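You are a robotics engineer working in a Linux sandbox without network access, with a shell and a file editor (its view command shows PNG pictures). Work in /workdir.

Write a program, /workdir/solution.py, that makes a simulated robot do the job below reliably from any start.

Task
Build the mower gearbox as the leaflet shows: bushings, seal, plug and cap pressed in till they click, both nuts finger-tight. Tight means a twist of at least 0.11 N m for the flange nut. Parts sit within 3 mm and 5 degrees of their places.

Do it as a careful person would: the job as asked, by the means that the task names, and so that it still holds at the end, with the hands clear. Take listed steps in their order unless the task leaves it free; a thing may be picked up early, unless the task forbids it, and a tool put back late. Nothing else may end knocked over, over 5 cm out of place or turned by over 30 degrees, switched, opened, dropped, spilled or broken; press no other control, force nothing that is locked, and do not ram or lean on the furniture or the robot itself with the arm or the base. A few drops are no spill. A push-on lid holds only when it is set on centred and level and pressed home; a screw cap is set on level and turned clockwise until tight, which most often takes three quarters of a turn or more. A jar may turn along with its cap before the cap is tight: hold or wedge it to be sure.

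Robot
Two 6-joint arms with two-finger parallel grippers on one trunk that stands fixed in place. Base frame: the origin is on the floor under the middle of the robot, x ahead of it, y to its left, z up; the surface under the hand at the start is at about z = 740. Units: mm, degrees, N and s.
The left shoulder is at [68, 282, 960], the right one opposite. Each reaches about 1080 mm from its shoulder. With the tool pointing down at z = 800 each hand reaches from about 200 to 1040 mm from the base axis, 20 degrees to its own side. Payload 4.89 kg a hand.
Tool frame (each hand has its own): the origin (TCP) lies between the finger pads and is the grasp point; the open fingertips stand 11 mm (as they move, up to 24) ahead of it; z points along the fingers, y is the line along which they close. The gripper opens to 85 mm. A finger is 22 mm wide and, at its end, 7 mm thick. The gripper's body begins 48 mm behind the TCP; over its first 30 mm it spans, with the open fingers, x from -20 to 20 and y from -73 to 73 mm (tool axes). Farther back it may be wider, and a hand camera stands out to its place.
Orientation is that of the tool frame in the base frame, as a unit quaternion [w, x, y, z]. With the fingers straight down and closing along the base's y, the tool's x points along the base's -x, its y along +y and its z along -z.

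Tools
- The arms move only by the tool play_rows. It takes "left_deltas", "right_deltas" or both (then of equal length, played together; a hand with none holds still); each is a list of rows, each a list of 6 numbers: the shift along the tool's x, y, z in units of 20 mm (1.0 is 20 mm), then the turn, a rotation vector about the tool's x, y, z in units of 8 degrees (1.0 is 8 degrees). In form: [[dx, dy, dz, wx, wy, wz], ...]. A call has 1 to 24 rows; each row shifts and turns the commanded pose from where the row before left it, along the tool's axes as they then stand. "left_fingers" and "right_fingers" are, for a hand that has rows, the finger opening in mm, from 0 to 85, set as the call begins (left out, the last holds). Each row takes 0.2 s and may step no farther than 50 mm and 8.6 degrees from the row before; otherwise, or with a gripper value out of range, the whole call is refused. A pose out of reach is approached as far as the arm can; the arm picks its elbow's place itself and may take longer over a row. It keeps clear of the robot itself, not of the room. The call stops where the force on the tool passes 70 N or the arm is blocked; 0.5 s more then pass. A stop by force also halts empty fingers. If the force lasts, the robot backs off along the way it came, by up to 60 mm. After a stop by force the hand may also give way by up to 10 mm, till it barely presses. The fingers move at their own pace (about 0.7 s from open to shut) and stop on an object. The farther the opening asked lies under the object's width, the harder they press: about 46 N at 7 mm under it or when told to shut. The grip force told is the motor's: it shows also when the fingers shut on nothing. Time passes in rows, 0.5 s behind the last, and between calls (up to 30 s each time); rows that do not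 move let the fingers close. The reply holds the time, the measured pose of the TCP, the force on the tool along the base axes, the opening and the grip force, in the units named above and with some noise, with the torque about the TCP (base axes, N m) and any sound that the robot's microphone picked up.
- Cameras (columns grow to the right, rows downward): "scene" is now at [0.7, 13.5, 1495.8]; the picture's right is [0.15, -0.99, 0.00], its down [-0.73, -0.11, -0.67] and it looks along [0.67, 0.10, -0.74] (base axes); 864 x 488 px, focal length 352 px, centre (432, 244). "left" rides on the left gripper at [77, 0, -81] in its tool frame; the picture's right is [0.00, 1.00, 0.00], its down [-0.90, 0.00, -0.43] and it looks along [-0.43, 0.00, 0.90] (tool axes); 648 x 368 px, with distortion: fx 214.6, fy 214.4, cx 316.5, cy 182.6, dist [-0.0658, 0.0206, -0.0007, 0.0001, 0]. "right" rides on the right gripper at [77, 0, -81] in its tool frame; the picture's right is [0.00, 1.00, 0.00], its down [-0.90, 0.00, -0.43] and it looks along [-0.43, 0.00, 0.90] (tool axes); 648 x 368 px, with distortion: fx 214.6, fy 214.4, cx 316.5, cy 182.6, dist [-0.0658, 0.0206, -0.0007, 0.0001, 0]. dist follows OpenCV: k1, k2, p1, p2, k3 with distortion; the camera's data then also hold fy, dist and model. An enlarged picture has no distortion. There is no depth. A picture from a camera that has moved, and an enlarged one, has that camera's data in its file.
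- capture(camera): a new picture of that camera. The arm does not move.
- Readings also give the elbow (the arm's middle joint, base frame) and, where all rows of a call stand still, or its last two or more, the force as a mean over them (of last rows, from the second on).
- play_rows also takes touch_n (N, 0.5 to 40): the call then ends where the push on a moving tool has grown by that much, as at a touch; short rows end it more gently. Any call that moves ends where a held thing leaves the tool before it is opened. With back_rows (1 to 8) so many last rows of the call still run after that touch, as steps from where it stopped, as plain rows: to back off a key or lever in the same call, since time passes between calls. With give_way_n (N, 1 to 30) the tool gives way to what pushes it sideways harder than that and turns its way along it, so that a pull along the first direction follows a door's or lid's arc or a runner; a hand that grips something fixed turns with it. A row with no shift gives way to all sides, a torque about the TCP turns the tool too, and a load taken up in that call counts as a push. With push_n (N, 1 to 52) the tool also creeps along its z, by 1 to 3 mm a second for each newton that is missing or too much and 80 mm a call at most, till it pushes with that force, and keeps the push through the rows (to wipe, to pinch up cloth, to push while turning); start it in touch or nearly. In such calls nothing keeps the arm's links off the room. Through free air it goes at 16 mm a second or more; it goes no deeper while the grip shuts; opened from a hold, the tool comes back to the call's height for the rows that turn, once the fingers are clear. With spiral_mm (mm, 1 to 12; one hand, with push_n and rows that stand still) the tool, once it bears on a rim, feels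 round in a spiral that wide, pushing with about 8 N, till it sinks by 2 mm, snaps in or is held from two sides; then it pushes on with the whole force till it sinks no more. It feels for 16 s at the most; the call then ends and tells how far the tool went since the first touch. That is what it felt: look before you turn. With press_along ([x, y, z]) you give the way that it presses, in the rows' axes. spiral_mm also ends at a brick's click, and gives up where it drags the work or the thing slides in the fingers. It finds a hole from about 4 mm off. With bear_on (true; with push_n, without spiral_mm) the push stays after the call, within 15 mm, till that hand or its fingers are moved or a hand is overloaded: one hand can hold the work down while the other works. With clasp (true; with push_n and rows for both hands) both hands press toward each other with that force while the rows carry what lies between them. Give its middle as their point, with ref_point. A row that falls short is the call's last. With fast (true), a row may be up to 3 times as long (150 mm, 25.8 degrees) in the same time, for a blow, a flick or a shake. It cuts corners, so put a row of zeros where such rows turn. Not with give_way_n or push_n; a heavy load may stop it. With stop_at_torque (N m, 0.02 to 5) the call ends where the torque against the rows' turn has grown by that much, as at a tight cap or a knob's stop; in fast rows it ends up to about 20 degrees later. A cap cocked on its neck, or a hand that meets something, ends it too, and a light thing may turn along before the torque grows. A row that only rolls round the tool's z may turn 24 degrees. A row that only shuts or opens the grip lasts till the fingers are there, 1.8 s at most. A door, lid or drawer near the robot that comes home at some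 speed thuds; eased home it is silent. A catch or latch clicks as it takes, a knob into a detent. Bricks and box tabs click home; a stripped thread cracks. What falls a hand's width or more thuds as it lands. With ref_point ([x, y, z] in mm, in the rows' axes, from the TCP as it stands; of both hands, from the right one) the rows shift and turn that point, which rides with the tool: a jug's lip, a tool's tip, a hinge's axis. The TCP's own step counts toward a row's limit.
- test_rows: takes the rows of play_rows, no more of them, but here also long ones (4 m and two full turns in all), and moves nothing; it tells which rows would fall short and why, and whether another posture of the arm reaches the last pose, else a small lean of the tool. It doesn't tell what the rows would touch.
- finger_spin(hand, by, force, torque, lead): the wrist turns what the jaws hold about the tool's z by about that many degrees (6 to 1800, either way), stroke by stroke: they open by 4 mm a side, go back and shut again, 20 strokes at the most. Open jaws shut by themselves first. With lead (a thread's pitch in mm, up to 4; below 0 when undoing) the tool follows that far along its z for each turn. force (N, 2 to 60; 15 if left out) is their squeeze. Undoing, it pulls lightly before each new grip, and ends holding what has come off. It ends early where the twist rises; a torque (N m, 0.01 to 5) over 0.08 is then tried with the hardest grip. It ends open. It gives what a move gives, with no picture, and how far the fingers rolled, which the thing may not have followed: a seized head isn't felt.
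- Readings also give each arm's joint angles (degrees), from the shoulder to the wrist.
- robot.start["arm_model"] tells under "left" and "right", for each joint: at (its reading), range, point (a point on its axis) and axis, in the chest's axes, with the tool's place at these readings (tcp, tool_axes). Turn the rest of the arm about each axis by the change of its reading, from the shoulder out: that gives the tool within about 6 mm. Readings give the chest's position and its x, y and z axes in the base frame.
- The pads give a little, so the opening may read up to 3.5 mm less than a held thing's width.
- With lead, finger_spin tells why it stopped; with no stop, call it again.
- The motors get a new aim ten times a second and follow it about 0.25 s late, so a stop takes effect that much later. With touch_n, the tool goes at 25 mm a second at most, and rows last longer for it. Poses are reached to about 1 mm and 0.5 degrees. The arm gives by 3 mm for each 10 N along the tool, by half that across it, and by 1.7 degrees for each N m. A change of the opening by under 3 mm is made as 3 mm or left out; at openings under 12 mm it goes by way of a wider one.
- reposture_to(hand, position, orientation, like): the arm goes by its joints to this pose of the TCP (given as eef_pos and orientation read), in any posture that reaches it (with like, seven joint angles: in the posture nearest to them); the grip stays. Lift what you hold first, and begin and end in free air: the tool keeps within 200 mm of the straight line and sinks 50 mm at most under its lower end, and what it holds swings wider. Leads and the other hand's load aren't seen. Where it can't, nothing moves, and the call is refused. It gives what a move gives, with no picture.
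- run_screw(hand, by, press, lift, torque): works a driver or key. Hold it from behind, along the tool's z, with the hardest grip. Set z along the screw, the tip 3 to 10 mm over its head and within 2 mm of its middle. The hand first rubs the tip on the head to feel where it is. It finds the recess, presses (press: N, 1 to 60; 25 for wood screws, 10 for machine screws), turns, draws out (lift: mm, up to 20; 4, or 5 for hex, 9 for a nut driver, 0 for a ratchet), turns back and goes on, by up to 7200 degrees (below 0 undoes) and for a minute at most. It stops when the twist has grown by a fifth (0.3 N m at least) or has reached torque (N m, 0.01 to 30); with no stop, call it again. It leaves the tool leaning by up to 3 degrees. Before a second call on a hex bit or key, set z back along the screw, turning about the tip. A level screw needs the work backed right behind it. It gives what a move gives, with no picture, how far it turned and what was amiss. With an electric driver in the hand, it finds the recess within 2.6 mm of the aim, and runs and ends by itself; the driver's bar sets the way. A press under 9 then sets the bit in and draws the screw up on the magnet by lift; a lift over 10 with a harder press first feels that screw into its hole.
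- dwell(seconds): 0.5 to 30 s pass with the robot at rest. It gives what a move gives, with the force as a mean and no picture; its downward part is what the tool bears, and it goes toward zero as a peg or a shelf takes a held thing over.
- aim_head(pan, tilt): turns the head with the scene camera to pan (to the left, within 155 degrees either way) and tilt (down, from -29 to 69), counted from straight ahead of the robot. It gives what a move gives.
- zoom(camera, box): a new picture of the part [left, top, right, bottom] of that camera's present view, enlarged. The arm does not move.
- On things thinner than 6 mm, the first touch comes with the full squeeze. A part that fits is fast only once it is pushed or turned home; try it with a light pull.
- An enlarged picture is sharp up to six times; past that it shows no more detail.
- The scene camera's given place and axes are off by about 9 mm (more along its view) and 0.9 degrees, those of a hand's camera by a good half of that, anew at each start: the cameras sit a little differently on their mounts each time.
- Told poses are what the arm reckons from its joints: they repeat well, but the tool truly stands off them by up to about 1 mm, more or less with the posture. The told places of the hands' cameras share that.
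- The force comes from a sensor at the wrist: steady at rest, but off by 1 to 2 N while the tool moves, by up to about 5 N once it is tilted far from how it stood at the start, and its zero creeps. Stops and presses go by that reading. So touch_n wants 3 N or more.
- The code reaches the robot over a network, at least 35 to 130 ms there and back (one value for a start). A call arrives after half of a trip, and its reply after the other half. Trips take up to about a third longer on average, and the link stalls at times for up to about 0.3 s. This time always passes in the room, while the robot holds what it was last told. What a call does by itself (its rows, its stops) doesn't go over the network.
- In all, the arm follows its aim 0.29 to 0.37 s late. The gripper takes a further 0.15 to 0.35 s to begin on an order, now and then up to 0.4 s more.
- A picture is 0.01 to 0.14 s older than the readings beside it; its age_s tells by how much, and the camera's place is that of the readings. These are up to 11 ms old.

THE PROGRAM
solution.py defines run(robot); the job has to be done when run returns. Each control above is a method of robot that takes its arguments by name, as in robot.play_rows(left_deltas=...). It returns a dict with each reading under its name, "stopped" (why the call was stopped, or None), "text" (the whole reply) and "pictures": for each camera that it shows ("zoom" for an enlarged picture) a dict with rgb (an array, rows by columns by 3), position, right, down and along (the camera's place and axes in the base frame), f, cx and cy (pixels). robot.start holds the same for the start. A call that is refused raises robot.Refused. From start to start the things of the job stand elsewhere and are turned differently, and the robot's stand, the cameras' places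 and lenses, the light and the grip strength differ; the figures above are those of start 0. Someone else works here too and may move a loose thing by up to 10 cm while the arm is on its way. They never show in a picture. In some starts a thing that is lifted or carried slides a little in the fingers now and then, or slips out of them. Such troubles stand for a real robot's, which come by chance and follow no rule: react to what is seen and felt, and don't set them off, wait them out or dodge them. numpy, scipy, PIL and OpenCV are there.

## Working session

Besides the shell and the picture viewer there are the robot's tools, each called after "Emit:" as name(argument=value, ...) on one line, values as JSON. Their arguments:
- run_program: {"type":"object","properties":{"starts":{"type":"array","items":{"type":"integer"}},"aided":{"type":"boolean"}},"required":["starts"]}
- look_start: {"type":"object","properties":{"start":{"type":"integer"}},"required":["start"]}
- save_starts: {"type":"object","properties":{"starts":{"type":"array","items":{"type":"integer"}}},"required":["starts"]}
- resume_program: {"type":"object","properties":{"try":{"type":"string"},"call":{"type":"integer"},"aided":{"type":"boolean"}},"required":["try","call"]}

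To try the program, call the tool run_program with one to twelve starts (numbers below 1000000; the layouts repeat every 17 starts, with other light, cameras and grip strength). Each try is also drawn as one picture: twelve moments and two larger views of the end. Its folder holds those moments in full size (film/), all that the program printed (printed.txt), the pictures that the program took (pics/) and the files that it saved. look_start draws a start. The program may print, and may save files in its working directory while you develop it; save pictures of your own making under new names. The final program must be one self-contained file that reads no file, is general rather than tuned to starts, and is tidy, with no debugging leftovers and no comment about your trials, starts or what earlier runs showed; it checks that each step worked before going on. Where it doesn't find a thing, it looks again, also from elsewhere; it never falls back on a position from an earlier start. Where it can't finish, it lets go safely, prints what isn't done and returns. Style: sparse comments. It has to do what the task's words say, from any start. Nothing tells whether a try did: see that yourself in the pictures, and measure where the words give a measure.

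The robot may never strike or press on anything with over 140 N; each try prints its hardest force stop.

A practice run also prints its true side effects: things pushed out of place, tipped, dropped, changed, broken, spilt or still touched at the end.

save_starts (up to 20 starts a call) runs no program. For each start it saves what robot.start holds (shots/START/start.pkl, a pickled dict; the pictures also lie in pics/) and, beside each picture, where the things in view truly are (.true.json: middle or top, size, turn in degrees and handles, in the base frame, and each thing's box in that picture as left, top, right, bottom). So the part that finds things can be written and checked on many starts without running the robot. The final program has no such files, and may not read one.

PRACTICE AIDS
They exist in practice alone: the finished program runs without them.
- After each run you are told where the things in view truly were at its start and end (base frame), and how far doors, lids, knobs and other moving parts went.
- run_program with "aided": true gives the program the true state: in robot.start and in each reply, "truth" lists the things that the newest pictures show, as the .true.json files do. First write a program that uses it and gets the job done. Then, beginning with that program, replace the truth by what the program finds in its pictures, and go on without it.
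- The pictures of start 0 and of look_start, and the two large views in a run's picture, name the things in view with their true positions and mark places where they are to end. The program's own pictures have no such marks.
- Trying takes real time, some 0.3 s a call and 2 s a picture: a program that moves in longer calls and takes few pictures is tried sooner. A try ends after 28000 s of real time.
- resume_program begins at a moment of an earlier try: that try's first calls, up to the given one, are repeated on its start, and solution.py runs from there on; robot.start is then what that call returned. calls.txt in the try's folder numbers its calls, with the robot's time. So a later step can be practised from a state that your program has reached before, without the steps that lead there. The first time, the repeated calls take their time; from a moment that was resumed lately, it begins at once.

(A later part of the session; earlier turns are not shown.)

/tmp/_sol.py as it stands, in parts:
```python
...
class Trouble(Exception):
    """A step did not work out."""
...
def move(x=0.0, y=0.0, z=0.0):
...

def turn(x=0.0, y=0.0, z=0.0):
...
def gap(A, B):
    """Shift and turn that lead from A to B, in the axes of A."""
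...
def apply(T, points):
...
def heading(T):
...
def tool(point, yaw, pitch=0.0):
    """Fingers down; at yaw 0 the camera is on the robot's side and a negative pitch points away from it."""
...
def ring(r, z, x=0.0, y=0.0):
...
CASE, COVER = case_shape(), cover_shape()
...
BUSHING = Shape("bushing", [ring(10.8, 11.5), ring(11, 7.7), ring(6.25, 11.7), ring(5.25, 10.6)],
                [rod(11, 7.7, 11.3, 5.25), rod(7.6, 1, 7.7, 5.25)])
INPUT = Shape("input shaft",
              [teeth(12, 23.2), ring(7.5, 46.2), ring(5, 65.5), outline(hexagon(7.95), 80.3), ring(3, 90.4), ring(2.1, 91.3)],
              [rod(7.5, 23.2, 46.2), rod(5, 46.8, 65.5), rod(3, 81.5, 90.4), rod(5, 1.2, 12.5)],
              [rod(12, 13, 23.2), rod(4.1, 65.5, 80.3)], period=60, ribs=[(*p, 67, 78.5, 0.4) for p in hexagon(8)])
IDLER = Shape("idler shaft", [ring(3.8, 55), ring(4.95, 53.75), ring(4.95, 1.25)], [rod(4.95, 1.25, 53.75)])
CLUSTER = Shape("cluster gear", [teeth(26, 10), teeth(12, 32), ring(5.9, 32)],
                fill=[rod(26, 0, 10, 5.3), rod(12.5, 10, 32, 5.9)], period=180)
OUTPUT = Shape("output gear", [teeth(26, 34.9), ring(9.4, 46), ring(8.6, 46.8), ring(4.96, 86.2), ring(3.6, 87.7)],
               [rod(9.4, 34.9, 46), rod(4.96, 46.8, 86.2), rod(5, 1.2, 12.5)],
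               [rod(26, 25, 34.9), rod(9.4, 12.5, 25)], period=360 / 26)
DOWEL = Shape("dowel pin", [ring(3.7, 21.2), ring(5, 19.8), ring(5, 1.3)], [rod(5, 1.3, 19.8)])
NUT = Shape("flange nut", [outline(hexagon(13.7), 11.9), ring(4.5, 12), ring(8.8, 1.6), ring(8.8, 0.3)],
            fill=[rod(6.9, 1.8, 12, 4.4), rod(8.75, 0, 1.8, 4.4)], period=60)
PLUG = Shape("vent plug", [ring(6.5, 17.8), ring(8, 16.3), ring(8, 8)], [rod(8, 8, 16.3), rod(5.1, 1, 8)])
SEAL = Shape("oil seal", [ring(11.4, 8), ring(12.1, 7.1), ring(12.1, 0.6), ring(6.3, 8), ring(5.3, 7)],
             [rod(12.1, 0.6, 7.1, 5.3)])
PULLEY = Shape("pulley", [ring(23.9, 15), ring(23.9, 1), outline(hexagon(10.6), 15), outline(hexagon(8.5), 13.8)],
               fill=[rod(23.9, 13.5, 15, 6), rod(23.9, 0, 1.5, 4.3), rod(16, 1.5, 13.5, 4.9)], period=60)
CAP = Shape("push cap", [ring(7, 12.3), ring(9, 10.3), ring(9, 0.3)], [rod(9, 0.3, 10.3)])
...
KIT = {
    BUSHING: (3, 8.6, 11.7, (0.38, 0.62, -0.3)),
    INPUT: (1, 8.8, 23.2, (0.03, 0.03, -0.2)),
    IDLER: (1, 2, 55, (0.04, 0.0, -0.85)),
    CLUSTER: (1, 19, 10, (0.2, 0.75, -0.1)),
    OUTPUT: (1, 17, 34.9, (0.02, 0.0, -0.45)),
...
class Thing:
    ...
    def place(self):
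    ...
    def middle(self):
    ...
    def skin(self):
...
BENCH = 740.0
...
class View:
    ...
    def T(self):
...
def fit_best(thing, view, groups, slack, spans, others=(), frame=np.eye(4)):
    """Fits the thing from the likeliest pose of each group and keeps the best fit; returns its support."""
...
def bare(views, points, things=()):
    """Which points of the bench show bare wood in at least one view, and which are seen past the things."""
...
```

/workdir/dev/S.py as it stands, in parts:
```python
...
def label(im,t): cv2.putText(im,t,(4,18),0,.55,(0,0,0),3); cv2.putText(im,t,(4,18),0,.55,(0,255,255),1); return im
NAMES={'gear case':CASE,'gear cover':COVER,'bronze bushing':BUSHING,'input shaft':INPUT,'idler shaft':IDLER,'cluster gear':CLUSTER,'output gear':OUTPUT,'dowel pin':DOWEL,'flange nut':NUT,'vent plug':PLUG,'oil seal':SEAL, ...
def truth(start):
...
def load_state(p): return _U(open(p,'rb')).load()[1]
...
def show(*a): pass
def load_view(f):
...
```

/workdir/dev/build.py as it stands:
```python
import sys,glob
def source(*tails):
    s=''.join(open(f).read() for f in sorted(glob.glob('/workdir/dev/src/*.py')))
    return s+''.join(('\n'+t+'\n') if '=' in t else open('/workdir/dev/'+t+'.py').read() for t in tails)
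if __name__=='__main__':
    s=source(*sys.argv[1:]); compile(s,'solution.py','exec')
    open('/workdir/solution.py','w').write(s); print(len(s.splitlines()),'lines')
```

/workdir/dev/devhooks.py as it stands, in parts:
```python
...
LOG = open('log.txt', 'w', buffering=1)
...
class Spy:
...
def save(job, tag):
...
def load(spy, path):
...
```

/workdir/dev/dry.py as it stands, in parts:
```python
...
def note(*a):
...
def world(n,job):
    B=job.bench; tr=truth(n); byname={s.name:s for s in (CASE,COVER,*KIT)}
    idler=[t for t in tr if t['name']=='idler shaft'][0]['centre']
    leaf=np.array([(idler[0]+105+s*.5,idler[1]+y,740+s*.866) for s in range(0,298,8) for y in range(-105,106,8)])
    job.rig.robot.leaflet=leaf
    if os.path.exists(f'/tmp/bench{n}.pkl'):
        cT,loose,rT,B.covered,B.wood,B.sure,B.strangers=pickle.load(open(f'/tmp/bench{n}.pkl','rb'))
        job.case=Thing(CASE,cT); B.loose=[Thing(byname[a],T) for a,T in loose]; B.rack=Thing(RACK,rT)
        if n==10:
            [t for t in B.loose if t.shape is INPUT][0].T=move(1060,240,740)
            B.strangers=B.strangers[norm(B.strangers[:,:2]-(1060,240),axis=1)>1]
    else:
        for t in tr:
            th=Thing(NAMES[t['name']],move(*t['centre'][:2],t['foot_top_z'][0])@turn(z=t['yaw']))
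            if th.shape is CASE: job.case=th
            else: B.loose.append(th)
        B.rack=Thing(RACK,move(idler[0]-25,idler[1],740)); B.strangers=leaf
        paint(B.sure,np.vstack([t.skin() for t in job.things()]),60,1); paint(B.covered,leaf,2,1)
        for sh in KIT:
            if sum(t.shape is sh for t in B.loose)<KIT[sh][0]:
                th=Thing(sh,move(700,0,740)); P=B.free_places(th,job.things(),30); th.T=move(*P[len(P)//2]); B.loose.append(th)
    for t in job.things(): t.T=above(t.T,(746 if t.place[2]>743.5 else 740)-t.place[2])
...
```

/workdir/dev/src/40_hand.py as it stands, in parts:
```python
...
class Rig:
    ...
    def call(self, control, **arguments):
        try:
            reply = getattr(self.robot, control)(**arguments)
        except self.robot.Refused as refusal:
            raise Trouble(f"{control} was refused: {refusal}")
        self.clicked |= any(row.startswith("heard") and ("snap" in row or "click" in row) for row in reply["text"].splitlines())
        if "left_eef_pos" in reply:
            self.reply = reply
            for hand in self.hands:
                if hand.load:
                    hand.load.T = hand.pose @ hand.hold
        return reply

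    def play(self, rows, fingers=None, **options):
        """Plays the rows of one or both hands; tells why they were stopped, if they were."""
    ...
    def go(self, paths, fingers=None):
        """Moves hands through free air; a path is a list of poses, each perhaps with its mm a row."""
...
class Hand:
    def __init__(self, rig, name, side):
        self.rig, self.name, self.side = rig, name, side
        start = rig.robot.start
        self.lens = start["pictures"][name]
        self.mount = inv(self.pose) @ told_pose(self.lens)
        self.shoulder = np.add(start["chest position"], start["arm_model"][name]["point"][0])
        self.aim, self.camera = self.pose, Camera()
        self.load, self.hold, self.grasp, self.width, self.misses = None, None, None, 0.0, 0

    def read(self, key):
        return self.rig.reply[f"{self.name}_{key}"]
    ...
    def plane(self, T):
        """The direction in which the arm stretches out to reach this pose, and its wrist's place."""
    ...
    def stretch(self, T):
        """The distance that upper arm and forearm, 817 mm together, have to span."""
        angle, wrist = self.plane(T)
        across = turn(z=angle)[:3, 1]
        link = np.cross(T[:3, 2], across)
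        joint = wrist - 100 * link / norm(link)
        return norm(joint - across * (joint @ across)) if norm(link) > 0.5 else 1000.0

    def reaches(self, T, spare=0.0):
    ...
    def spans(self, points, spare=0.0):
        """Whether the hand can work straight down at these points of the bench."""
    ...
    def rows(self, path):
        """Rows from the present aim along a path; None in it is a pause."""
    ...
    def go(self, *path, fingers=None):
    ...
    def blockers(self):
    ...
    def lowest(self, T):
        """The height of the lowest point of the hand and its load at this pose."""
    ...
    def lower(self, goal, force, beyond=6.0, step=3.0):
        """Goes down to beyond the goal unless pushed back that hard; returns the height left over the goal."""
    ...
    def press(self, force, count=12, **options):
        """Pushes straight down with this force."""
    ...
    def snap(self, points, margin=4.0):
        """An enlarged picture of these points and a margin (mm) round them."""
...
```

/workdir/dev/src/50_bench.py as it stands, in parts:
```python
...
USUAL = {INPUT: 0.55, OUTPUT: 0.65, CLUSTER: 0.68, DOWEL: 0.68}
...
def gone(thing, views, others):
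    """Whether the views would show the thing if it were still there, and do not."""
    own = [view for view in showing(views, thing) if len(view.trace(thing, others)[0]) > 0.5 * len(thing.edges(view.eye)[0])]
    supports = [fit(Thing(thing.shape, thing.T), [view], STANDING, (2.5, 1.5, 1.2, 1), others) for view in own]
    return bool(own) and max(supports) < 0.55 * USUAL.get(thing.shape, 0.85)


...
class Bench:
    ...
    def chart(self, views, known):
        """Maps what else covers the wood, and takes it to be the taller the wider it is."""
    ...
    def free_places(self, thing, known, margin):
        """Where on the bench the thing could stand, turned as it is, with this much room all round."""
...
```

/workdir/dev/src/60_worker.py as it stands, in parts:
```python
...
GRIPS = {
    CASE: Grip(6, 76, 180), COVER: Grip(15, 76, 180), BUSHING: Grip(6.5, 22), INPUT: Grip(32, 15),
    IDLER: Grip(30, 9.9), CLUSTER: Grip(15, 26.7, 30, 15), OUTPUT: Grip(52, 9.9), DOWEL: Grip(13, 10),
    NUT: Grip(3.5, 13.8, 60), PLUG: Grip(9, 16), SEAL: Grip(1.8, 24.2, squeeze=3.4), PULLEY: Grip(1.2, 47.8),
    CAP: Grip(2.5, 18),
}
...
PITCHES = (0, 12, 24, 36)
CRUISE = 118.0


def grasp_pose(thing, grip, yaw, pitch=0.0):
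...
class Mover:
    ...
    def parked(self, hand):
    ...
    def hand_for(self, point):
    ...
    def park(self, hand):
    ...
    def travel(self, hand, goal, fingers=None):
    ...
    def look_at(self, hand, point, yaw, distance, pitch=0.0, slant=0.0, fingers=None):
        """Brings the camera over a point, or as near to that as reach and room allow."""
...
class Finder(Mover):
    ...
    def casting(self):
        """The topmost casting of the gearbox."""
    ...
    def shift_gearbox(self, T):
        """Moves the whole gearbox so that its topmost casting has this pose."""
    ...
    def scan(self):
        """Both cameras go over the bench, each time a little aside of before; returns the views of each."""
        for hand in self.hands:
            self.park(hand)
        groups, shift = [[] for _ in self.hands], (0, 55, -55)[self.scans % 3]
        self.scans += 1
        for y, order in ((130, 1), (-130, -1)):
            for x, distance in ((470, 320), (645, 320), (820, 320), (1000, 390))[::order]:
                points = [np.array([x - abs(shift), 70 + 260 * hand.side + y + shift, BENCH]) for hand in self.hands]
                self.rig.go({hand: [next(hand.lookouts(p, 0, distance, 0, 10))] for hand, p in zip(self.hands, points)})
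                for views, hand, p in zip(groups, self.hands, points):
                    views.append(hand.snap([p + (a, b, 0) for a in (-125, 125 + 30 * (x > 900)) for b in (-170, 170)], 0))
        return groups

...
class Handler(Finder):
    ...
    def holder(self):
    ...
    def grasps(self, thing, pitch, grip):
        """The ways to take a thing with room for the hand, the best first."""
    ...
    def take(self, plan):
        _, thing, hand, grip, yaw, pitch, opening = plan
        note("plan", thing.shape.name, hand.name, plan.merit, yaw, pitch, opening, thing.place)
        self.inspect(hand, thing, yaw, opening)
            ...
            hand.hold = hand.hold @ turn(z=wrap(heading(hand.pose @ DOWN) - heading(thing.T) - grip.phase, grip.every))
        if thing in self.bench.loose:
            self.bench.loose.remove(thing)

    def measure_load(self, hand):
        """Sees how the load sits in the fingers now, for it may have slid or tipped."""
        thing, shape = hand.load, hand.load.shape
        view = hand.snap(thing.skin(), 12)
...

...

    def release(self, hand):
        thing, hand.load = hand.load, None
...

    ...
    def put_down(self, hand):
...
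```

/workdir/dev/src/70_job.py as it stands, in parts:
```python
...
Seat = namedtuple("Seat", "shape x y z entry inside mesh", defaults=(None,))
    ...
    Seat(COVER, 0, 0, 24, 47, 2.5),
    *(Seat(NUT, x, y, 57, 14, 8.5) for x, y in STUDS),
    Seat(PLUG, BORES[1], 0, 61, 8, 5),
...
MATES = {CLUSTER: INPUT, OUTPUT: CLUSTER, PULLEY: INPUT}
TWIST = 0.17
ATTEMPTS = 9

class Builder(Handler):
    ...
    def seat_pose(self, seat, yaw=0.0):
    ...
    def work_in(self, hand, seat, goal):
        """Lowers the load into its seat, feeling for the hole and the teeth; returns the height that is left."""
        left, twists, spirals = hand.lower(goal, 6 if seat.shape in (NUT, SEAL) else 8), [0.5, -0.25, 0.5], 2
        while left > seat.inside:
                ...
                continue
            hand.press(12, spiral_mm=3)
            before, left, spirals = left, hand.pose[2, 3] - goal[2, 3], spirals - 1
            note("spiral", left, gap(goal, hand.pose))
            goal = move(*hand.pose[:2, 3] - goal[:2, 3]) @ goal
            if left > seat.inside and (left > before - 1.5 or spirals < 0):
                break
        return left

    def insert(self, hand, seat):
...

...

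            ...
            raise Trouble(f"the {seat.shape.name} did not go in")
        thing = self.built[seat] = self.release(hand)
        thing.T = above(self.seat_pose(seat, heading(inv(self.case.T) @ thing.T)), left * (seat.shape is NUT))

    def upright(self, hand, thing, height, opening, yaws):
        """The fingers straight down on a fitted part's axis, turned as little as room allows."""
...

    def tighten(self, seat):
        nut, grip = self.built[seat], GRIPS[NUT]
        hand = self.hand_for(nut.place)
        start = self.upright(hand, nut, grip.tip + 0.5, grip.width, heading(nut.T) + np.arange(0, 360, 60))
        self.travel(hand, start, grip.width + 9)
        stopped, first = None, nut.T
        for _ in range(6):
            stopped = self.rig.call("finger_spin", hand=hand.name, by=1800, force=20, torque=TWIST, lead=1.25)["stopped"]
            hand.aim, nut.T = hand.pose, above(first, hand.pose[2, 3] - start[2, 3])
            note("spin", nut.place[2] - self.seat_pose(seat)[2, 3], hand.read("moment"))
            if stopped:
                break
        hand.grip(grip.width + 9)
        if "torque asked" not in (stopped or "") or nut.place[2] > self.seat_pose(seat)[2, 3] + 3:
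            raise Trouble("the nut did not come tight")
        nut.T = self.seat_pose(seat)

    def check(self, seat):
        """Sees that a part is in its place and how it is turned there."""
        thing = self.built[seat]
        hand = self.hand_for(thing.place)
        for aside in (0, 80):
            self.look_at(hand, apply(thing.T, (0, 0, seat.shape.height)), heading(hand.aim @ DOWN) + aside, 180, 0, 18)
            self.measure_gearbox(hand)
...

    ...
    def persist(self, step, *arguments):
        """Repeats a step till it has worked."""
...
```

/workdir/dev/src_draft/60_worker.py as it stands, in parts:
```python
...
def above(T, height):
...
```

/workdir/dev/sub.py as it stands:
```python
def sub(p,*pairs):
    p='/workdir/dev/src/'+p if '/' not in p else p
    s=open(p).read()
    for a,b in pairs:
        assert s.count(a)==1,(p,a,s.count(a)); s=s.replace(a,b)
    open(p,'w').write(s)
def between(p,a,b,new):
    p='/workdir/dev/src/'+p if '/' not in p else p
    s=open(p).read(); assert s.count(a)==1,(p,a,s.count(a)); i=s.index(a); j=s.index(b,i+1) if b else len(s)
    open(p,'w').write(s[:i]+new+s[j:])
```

```bash
cd /workdir; cat > /tmp/e1.py <<'E'
exec(open('/workdir/dev/sub.py').read())
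sub('40_hand.py',
('''        except self.robot.Refused as refusal:
''','''        except self.robot.Refused as refusal:
            self.reply = self.robot.dwell(seconds=0.5)
'''),
('''        self.load, self.hold, self.grasp, self.width, self.misses = None, None, None, 0.0, 0
''','''        self.load, self.hold, self.grasp, self.width, self.misses = None, None, None, 0.0, 0
        self.seeming, self.clarity = None, 0.0
'''),
('''        link = np.cross(T[:3, 2], across)
        joint = wrist - 100 * link / norm(link)
        return norm(joint - across * (joint @ across)) if norm(link) > 0.5 else 1000.0
''','''        link = np.cross(T[:3, 2], across)
        joint = wrist - 100 * link / norm(link)
        return norm(joint - across * (joint @ across)) if norm(link) > 0.45 else 1000.0
'''))
between('60_worker.py','    def measure_load(self, hand):','    def release(self, hand):','''    def sight_load(self, hand):
        """A picture of the load, and a frame where the fingers pinch it, in the load's own axes."""
        view = hand.snap(hand.load.skin(), 12)
        view.blockers.remove(hand.load)
        return view, inv(hand.hold) @ move(*apply(hand.hold, (hand.grasp.x, 0, hand.grasp.tip + 4)))

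    def learn_load(self, hand):
        """Notes how the load looks while its place in the fingers is still known."""
        (view, frame), seen = self.sight_load(hand), Thing(hand.load.shape, hand.load.T)
        groups = [[seen.T @ frame @ move(y=y) @ inv(frame)] for y in (0, -0.9, 0.9)]
        hand.clarity = fit_best(seen, view, groups, (1, 1, 1, 0.7, 0.2, 3), NEAR_SPANS, self.things(hand.load), frame)
        hand.seeming = inv(hand.pose) @ seen.T
        note("learn", seen.shape.name, hand.clarity, gap(hand.load.T @ frame, seen.T @ frame))
        show("learn", view, [seen])
        if hand.clarity < 0.42:
            hand.seeming = hand.hold
        elif seen.shape in KIT:
            hand.hold = hand.hold @ turn(z=heading(inv(hand.hold) @ hand.seeming))

    def measure_load(self, hand):
        """Sees whether the load has slid or tipped in the fingers since the last look."""
        shape, (view, frame) = hand.load.shape, self.sight_load(hand)
        before = hand.pose @ hand.seeming @ frame

        def slid(xs=(0,), zs=(0,), tilts=(0,)):
            return [before @ move(x, 0, z) @ turn(y=a) @ inv(frame) for x, z, a in product(xs, zs, tilts)]

        seen, tipped = Thing(shape, None), Thing(shape, None)
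        groups = [slid(), slid(zs=np.arange(-8, 18, 0.8)), slid(xs=np.arange(-10, 10, 0.7))]
        support = fit_best(seen, view, groups, (2, 0.3, 2, 0.1, 0.005, 2), NEAR_SPANS, frame=frame)
        groups = [[seen.T]] + [slid(zs=np.arange(-2, 9, 1.5), tilts=s * np.arange(3, 25, 3)) for s in (1, -1)]
        better = fit_best(tipped, view, groups, (2, 0.3, 2, 0.1, 4, 2), NEAR_SPANS, frame=frame)
        tilt = abs(gap(before, tipped.T @ frame)[4])
        note("load", shape.name, support, gap(before, seen.T @ frame), better - support, gap(before, tipped.T @ frame))
        if better > max(support + 0.02 + tilt / 100, 0.58) and tilt > 0.8 + 90 / max(shape.height, 2 * shape.radius):
            seen, support = tipped, better
        show("load", view, [seen])
        if support < 0.42:
            raise Trouble(f"the {shape.name} is not seen in the fingers")
        # The distance from the camera is uncertain; within that much a slide is taken to be straight down.
        change = gap(before, seen.T @ frame)
        ray, down = apply(inv(before), view.eye)[::2], -before[2, :3:2]
        along = np.linalg.solve(np.c_[ray / norm(ray), down], change[:3:2])[0]
        limit = 100 / (shape.radius + shape.height)
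        x, z = change[:3:2] - ray / norm(ray) * np.clip(along, -limit, limit)
        spin = heading(inv(hand.seeming) @ inv(hand.pose) @ seen.T) * (shape in KIT)
        slide = frame @ move(x, 0, z) @ turn(y=change[4]) @ inv(frame) @ turn(z=spin)
        note("slide", x, z, change[4], spin)
        hand.hold, hand.seeming = hand.hold @ slide, hand.seeming @ slide
        hand.load.T = hand.pose @ hand.hold

''')
sub('60_worker.py',
('''        if thing in self.bench.loose:
            self.bench.loose.remove(thing)

    def sight''','''        if thing in self.bench.loose:
            self.bench.loose.remove(thing)
        thing.T = hand.pose @ hand.hold
        self.learn_load(hand)

    def sight'''),
('CRUISE = 118.0\n','CRUISE = 118.0\nNEAR_SPANS = (1.5, 1.2, 0.8, 0.5, 0.3)\n'))
sub('50_bench.py',
('''    return bool(own) and max(supports) < 0.55 * USUAL.get(thing.shape, 0.85)
''','''    wood, seen = bare(own, thing.place + ring(thing.shape.radius / 3, 0)[:, :3])
    return bool(own) and max(supports) < 0.55 * USUAL.get(thing.shape, 0.85) and wood.sum() > 0.6 * seen.sum()
'''))
sub('70_job.py',
('''            hand.press(12, spiral_mm=3)
            before, left, spirals = left, hand.pose[2, 3] - goal[2, 3], spirals - 1
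            note("spiral", left, gap(goal, hand.pose))
            goal = move(*hand.pose[:2, 3] - goal[:2, 3]) @ goal
            if left > seat.inside and (left > before - 1.5 or spirals < 0):
                break
''','''            before = left
            for options in (dict(count=5), dict(spiral_mm=3)):
                if left > max(before - 1.5, seat.inside):
                    hand.press(12, **options)
                    left = hand.pose[2, 3] - goal[2, 3]
                    note("spiral" if "spiral_mm" in options else "push", left, gap(goal, hand.pose))
            goal = move(*hand.pose[:2, 3] - goal[:2, 3]) @ goal
            if left > before - 1.5:
                break
'''),
('''left, twists, spirals = hand.lower(goal, 6 if seat.shape in (NUT, SEAL) else 8), [0.5, -0.25, 0.5], 2''',
 '''left, twists = hand.lower(goal, 6 if seat.shape in (NUT, SEAL) else 8), [0.5, -0.25, 0.5]'''),
('''        thing = self.built[seat] = self.release(hand)
        thing.T = above(self.seat_pose(seat, heading(inv(self.case.T) @ thing.T)), left * (seat.shape is NUT))
''','''        self.shift_gearbox(move(*(hand.load.place - self.seat_pose(seat)[:3, 3])[:2]) @ self.casting().T)
        thing = self.built[seat] = self.release(hand)
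        thing.T = above(self.seat_pose(seat, heading(inv(self.case.T) @ thing.T)), THREAD * (seat.shape is NUT))
'''),
('''*(Seat(NUT, x, y, 57, 14, 8.5) for''','''*(Seat(NUT, x, y, 57, 14, 9.3) for'''),
('TWIST = 0.17\n','TWIST, LEAD, THREAD = 0.17, 1.25, 7.4\n'),
('''        for hand in self.hands:
            hand.aim = hand.pose
        hand = self.holder()
''','''        for hand in self.hands:
            hand.aim = hand.pose
            if not hand.load and not self.parked(hand):
                hand.grip(hand.opening + 6)
        hand = self.holder()
'''))
between('70_job.py','    def tighten(self, seat):','    def check(self, seat):','''    def tighten(self, seat):
        """Runs the nut down, the fingers following it, till the wrist feels the twist."""
        nut, grip, stopped = self.built[seat], GRIPS[NUT], None
        hand = self.hand_for(nut.place)
        pose = self.upright(hand, nut, grip.tip + 0.5, grip.width, heading(nut.T) + np.arange(0, 360, 60))
        self.travel(hand, pose, grip.width + 9)
        over, bottom = pose[2, 3] - nut.place[2], self.seat_pose(seat)[2, 3]
        for _ in range(11):
            nut.T = above(nut.T, -min(LEAD * 300 / 360, nut.place[2] - bottom))
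            reply = self.rig.call("finger_spin", hand=hand.name, by=300, force=20, torque=TWIST, lead=LEAD)
            stopped = reply["stopped"]
            hand.aim = hand.pose
            note("spin", nut.place[2] - bottom, nut.place[2] + over - hand.pose[2, 3], [k for k in reply if k[:4] not in ("left", "righ")])
            if stopped:
                break
            if abs(nut.place[2] + over - hand.aim[2, 3]) > 1:
                hand.go(above(hand.aim, nut.place[2] + over - hand.aim[2, 3]))
        hand.grip(grip.width + 9)
        if "torque asked" not in (stopped or "") or nut.place[2] > bottom + 2.5:
            raise Trouble("the nut did not come tight")
        nut.T = self.seat_pose(seat)

''')
E
python3 /tmp/e1.py
cat > dev/tail_drop.py <<'E'
_full = run
def run(robot):
    n = int(os.getcwd().split('start')[-1]) if 'start' in os.getcwd() else -1
    print(os.getcwd())
    mode = MODE(robot)
    if not mode: return _full(robot)
    spy = Spy(robot); job = Builder(spy); job.persist(job.explore); save(job, -1)
    rng = np.random.default_rng(int(abs(robot.start['left_eef_pos'][0]) * 10))
    NAME = {CASE: 'gear case', COVER: 'gear cover', BUSHING: 'bronze bushing', INPUT: 'input shaft', IDLER: 'idler shaft', CLUSTER: 'cluster gear', OUTPUT: 'output gear', DOWEL: 'dowel pin', NUT: 'flange nut', PLUG: 'vent plug', SEAL: 'oil seal', PULLEY: 'drive pulley', CAP: 'push cap'}
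    def truths(): t = job.rig.reply.get('truth', []); return t['things'] if isinstance(t, dict) else t
    def record(tag, thing, view, tr):
        show(tag, view, [], job.things()); k = len(os.listdir('v')) // 2 - 1
        LOG.write(f"TRUE {k} {tag} {thing.shape.name} {tr}\n")
    def drop(thing, tilt):
        for pitch in PITCHES:
            plans = job.grasps(thing, pitch, GRIPS[thing.shape])
            if plans: break
        job.take(plans[0]); hand = plans[0].hand; real = False
        places = job.bench.free_places(Thing(PULLEY, thing.T), job.things(), 25 + 40 * (thing.shape is COVER))
        places = places[hand.spans(places, 60) & (places[:, 0] > 480) & (norm(places[:, :2] - hand.shoulder[:2], axis=1) < (640 if tilt else 800))]
        if not len(places): job.put_down(hand); return None
        P = places[rng.integers(len(places))]; yaw = hand.plane(tool(P, 0))[0]
        try:
            if tilt:
                job.travel(hand, tool(P + (0, 0, 170), yaw)); hand.go(tool(P + (0, 0, 135), yaw, tilt)); job.release(hand); hand.grip(85 if thing.shape is not COVER else 85)
                hand.go(tool(P + (0, 0, 190), yaw))
            else:
                d = turn(z=rng.uniform(0, 360))[:3, 0]; T = tool(P - 60 * d, yaw); T = above(T, BENCH + CRUISE - hand.lowest(T))
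                job.travel(hand, T); hand.load = None
                job.rig.play({hand: hand.rows([move(*135 * d) @ T, None])}, hand.opening + 14); hand.aim = hand.pose
        except Trouble as t:
            note('TROUBLE', t); real = True; hand.aim = hand.pose; P = np.r_[hand.pose[:2, 3], BENCH]
            if hand.load and hand.opening > hand.width - 1.2: job.release(hand)
            hand.load = None
        tr, views = None, []
        for aside in (-70, 70):
            point = P + (0, aside, 0); job.look_at(hand, point, 0, 330, 0, 6)
            views.append(hand.snap([point + (a, b, 0) for a in (-135, 135) for b in (-170, 170)], 0))
            for t in truths():
                if t['name'] == NAME[thing.shape] and not any(o.shape is thing.shape and norm(o.middle[:2] - t['centre'][:2]) < 8 for o in job.bench.loose) and not any(norm(np.subtract(t['centre'], c)) < 3 for c in FALLEN): tr = t
        LOG.write(f"DROP {thing.shape.name} tilt={tilt} real={real} at={P[:2]} {tr}\n")
        if tr and tr['tilt'] < 5 and tr['foot_top_z'][0] < 742:
            thing.T = move(*tr['centre'][:2], BENCH) @ turn(z=tr['yaw']); job.bench.loose.append(thing); return True
        for v in views: record('wide', thing, v, tr)
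        if tr:
            FALLEN.append(tr['centre'])
            for a in (-50, 50):
                job.look_at(hand, np.array(tr['centre']), yaw + a, 200, 0, 20); v = hand.snap([np.array(tr['centre'])], thing.shape.height / 2 + thing.shape.radius / 2 + 14); record('near', thing, v, tr)
        job.bench.chart(views, job.things())
        return False
    FALLEN = []
    things = list(job.bench.loose); rng.shuffle(things)
    for thing in things:
        if job.rig.reply['time'] > 1000: break
        for tilt in [0, 0] + [int(rng.choice([70, 95, 115]))] * 2 * (thing.shape is not COVER):
            try:
                if not drop(thing, tilt): break
            except Exception:
                note(traceback.format_exc()[-300:])
                for h in job.hands:
                    h.aim = h.pose
                    if h.load: job.release(h)
                break
    for h in job.hands: job.park(h)
E
cat runs/018_start25/printed.txt | head -5; python3 - <<'E'
import pickle
for n in range(17):
    s=pickle.load(open(f'/workdir/shots/{n}/start.pkl','rb')); print(n,s['left_eef_pos'],s['right_eef_pos'])
E
grep -m2 "^#1 \|^#2 " runs/018_start2[57]/log.txt | cut -c1-150
```

```text
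Stopped 8 the dowel pin was not found
troubles: ['a move ended early: stopped in row 5 (left hand): the held thi', 'the dowel pin is not where it was', 'the dowel pin was not found', 'the dowel pin was not found', 'the dowel pin was not found', 'the dowel pin was not found', 'the dowel pin was not found', 'the dowel pin was not found', 'the dowel pin was not found']
0 [517.5, 313.4, 1013.0] [558.1, -49.9, 1023.7]
1 [543.1, 415.8, 995.3] [550.6, -105.9, 1078.3]
2 [578.7, 243.0, 1061.4] [554.2, -255.6, 1026.9]
3 [499.1, 256.0, 1089.8] [628.8, -135.1, 1050.1]
4 [702.4, 291.1, 1019.9] [686.7, -390.9, 1027.1]
5 [542.3, 285.6, 1095.2] [666.6, -272.2, 1071.2]
6 [483.5, 441.5, 1014.4] [559.4, -28.7, 1082.4]
7 [604.2, 412.6, 1093.9] [538.6, -154.8, 1016.7]
8 [538.1, 439.0, 1021.3] [549.6, -109.1, 1052.8]
9 [563.5, 198.5, 1084.9] [585.5, -310.1, 1094.3]
10 [538.6, 155.8, 1044.9] [573.7, -240.4, 1087.9]
11 [703.3, 303.6, 991.6] [509.1, -235.3, 1096.8]
12 [567.0, 279.0, 1066.3] [653.2, -219.0, 1054.7]
13 [630.3, 413.5, 990.4] [548.7, -115.4, 1075.4]
14 [565.8, 207.9, 999.7] [531.8, -177.3, 995.4]
15 [609.2, 208.3, 996.9] [582.1, -312.1, 1090.1]
16 [509.2, 234.6, 1054.3] [530.7, -179.1, 989.2]
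runs/018_start25/log.txt:#1 t=1.9 r=5  left=6 [400.1, 519.8, 1010.2] F[0.7, -0.5, -0.3] w85.0 
runs/018_start25/log.txt:#2 t=4.9 r=11  right=11 [399.4, -520.4, 1009.9] F[-0.2, 0.3, -0.3] w85.0 
runs/018_start27/log.txt:#1 t=2.9 r=7  left=11 [400.1, 519.4, 1009.7] F[0.3, -0.3, 0.4] w85.0 
runs/018_start27/log.txt:#2 t=5.2 r=13  right=8 [400.1, -519.7, 1009.9] F[0.4, 0.7, 0.1] w85.0 
```

```bash
cd /workdir; cat > /tmp/t9.py <<'E'
exec(open('/workdir/dev/S.py').read())
import os
OUT=[]
def note(*a): OUT.append(a)
class H: pass
for d in sys.argv[1:]:
    job=load_state(d+'/state_0.pkl'); fs=sorted(glob.glob(d+'/v/*_load.pkl')); print(d)
    for a,b in zip(fs,fs[1:]):
        if int(os.path.basename(b)[:3])-int(os.path.basename(a)[:3])!=2: continue
        va,(ta,),_=load_view(a); vb,(tb,),_=load_view(b)
        if ta.shape is not tb.shape: continue
        h=H(); h.pose=va.blockers[0].T; h.hold=inv(h.pose)@ta.T; h.load=ta; h.grasp=GRIPS[ta.shape]
        def snapper(v): v.blockers=v.blockers[:1]+[ta]; return lambda *a: v
        OUT.clear(); h.snap=snapper(va); job.things=lambda *a: []; t0=time.time(); job.learn_load(h)
        h.pose=vb.blockers[0].T; ta.T=h.pose@h.hold; h.snap=snapper(vb)
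        try: job.measure_load(h)
        except Trouble as t: print(t); continue
        L,M,S=OUT; print('%-8s'%ta.shape.name[:8],'%.2f'%L[2],L[3].round(1),'%.2f'%M[2],M[3][:3].round(1),'%.2f %.0f'%(M[4],M[5][4]),np.round(S[1:],1),'%.1fs'%(time.time()-t0))
E
python3 /tmp/t9.py runs/018_start{18,26,31}
```

```text
runs/018_start18
bushing  0.69 [ 0.2  0.8 -0.5 -0.2 -0.   0. ] 0.84 [-1.4  0.1  1.5] 0.01 1 [-0.  -0.3  0.   0. ] 0.2s
bushing  0.82 [-1.3  0.9  0.7 -0.1  0.1  0. ] 0.85 [-0.1  0.   0.1] -0.00 1 [ 0. -0.  0. -0.] 0.2s
bushing  0.83 [-0.9  0.9  1.1 -0.1  0.1 -0. ] 0.83 [-0.2  0.   0.2] 0.00 1 [0. 0. 0. 0.] 0.2s
input sh 0.67 [-0.2  1.   0.3  0.5  0.  -1.3] 0.74 [ 0.  -0.  -0.1] 0.00 1 [ 0.  -0.1  0.  -0.1] 0.4s
runs/018_start26
bushing  0.77 [-0.5  0.4  0.   0.2 -0.   0. ] 0.84 [-0.4 -0.   0.6] 0.01 2 [-0.  -0.1  0.  -0. ] 0.2s
bushing  0.75 [-0.5  0.4  0.5  0.2  0.   0. ] 0.79 [-0.2 -0.   0.2] 0.00 1 [ 0.  -0.1  0.   0. ] 0.2s
bushing  0.79 [-0.6  0.3  0.9  0.2  0.   0. ] 0.80 [-0.2 -0.   0.3] 0.01 2 [ 0. -0.  0.  0.] 0.2s
input sh 0.77 [ 0.2  0.2  0.2 -0.5 -0.   0.2] 0.74 [0. 0. 0.] 0.00 -0 [-0.   0.  -0.  -0.1] 0.3s
idler sh 0.64 [-0.1 -0.1  0.6 -0.5 -0.  -0. ] 0.59 [-0.  0. -0.] -0.01 0 [-0. -0.  0. -0.] 0.1s
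cluster  0.83 [ 0.1  0.1 -0.2 -0.  -0.  -0.3] 0.85 [-0.1 -0.   0.1] 0.00 -0 [ 0.  0. -0.  0.] 0.2s
output g 0.71 [ 0.3  0.3  0.1  0.4  0.  -0. ] 0.69 [-0.1 -0.   0.2] -0.00 -0 [ 0.   0.1 -0.  -2.5] 0.3s
dowel pi 0.44 [ 0.3 -0.1 -0.2 -0.2 -0.  -0. ] 0.49 [-0.1  0.2  0.3] 0.04 -0 [ 0.   0.1 -0.   0. ] 0.1s
dowel pi 0.67 [-0.4  0.3 -0.1 -0.  -0.   0. ] 0.62 [-0.  0.  0.] 0.01 0 [-0. -0. -0. -0.] 0.1s
cover    0.87 [-0.4 -0.  -0.3 -0.   0.1 -0.2] 0.80 [ 0.  0. -0.] 0.00 0 [ 0.  0.  0. -0.] 0.4s
flange n 0.72 [ 0.1  0.4  0.4 -0.   0.  -0.5] 0.76 [ 0.5 -0.1 -0.4] 0.03 -4 [ 0.   0.3  0.  -0.9] 0.1s
flange n 0.75 [-0.3  0.1  0.4 -0.  -0.   0.3] 0.80 [-0.3 -0.   0.3] 0.01 -1 [ 0.  -0.1  0.  -0.7] 0.1s
runs/018_start31
bushing  0.81 [-0.9  0.   2.   0.   0.1  0.1] 0.85 [-0.4  0.   0.5] 0.00 1 [-0.  0.  0. -0.] 0.2s
bushing  0.82 [-0.5  0.   0.2  0.   0.   0. ] 0.81 [-0.2  0.   0.3] 0.00 1 [-0.  0.  0. -0.] 0.2s
bushing  0.84 [-0.6  0.1  0.1  0.   0.  -0. ] 0.81 [-0.1 -0.   0.1] -0.00 1 [ 0.  -0.1  0.   0. ] 0.2s
input sh 0.73 [ 0.3  0.1  0.1  0.7  0.  -0.6] 0.70 [ 0.2 -0.  -0.1] 0.00 0 [-0.   0.1  0.  -0. ] 0.4s
idler sh 0.66 [-0.  -0.3  0.4 -0.6 -0.  -0. ] 0.70 [-0.1 -0.   0.1] -0.01 0 [-0.  -0.1  0.   0. ] 0.2s
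cluster  0.80 [ 0.3  0.2  0.6 -0.1  0.   0.1] 0.82 [-0.  0.  0.] 0.00 0 [ 0. -0.  0. -0.] 0.2s
output g 0.80 [ 0.4 -0.2 -0.1  0.1  0.1  0. ] 0.80 [-0.   0.   0.1] 0.01 0 [ 0.   0.   0.  -0.1] 0.3s
dowel pi 0.82 [-0.2  0.   0.2  0.2 -0.   0. ] 0.79 [-0.1  0.   0.3] 0.00 -0 [ 0.   0.1 -0.  -0. ] 0.1s
dowel pi 0.75 [-0.1  0.   0.4  0.3 -0.1  0. ] 0.79 [-0.2 -0.   0.3] 0.00 -1 [-0. -0. -0.  0.] 0.1s
cover    0.81 [-0.2  0.2  0.5  0.1  0.  -0. ] 0.75 [-0.1  0.   0. ] -0.00 0 [ 0.  -0.1  0.   0. ] 0.4s
flange n 0.76 [-0.1  0.3  0.6  0.   0.   0.3] 0.76 [-0.2 -0.   0.3] 0.04 -4 [-0.  -0.   0.   0.3] 0.2s
flange n 0.75 [ 0.2  0.3  0.4  0.2  0.  -0.1] 0.75 [-0.2 -0.1  0.3] 0.09 -3 [0.  0.  0.  0.2] 0.1s
flange n 0.79 [-0.9  0.   1.2  0.1 -0.  -0.1] 0.81 [-0.4  0.   0.5] 0.03 -2 [-0.  0. -0. -0.] 0.1s
flange n 0.75 [ 0.4 -0.2  0.2 -0.2  0.  -0.3] 0.75 [ 0.1  0.  -0.2] 0.07 -3 [ 0.  -0.1  0.   0.2] 0.1s
flange n 0.75 [-0.9  0.1  1.3 -0.1 -0.  -0.9] 0.72 [-0.4  0.   0.6] 0.08 -2 [ 0.  -0.1 -0.   0.4] 0.1s
```

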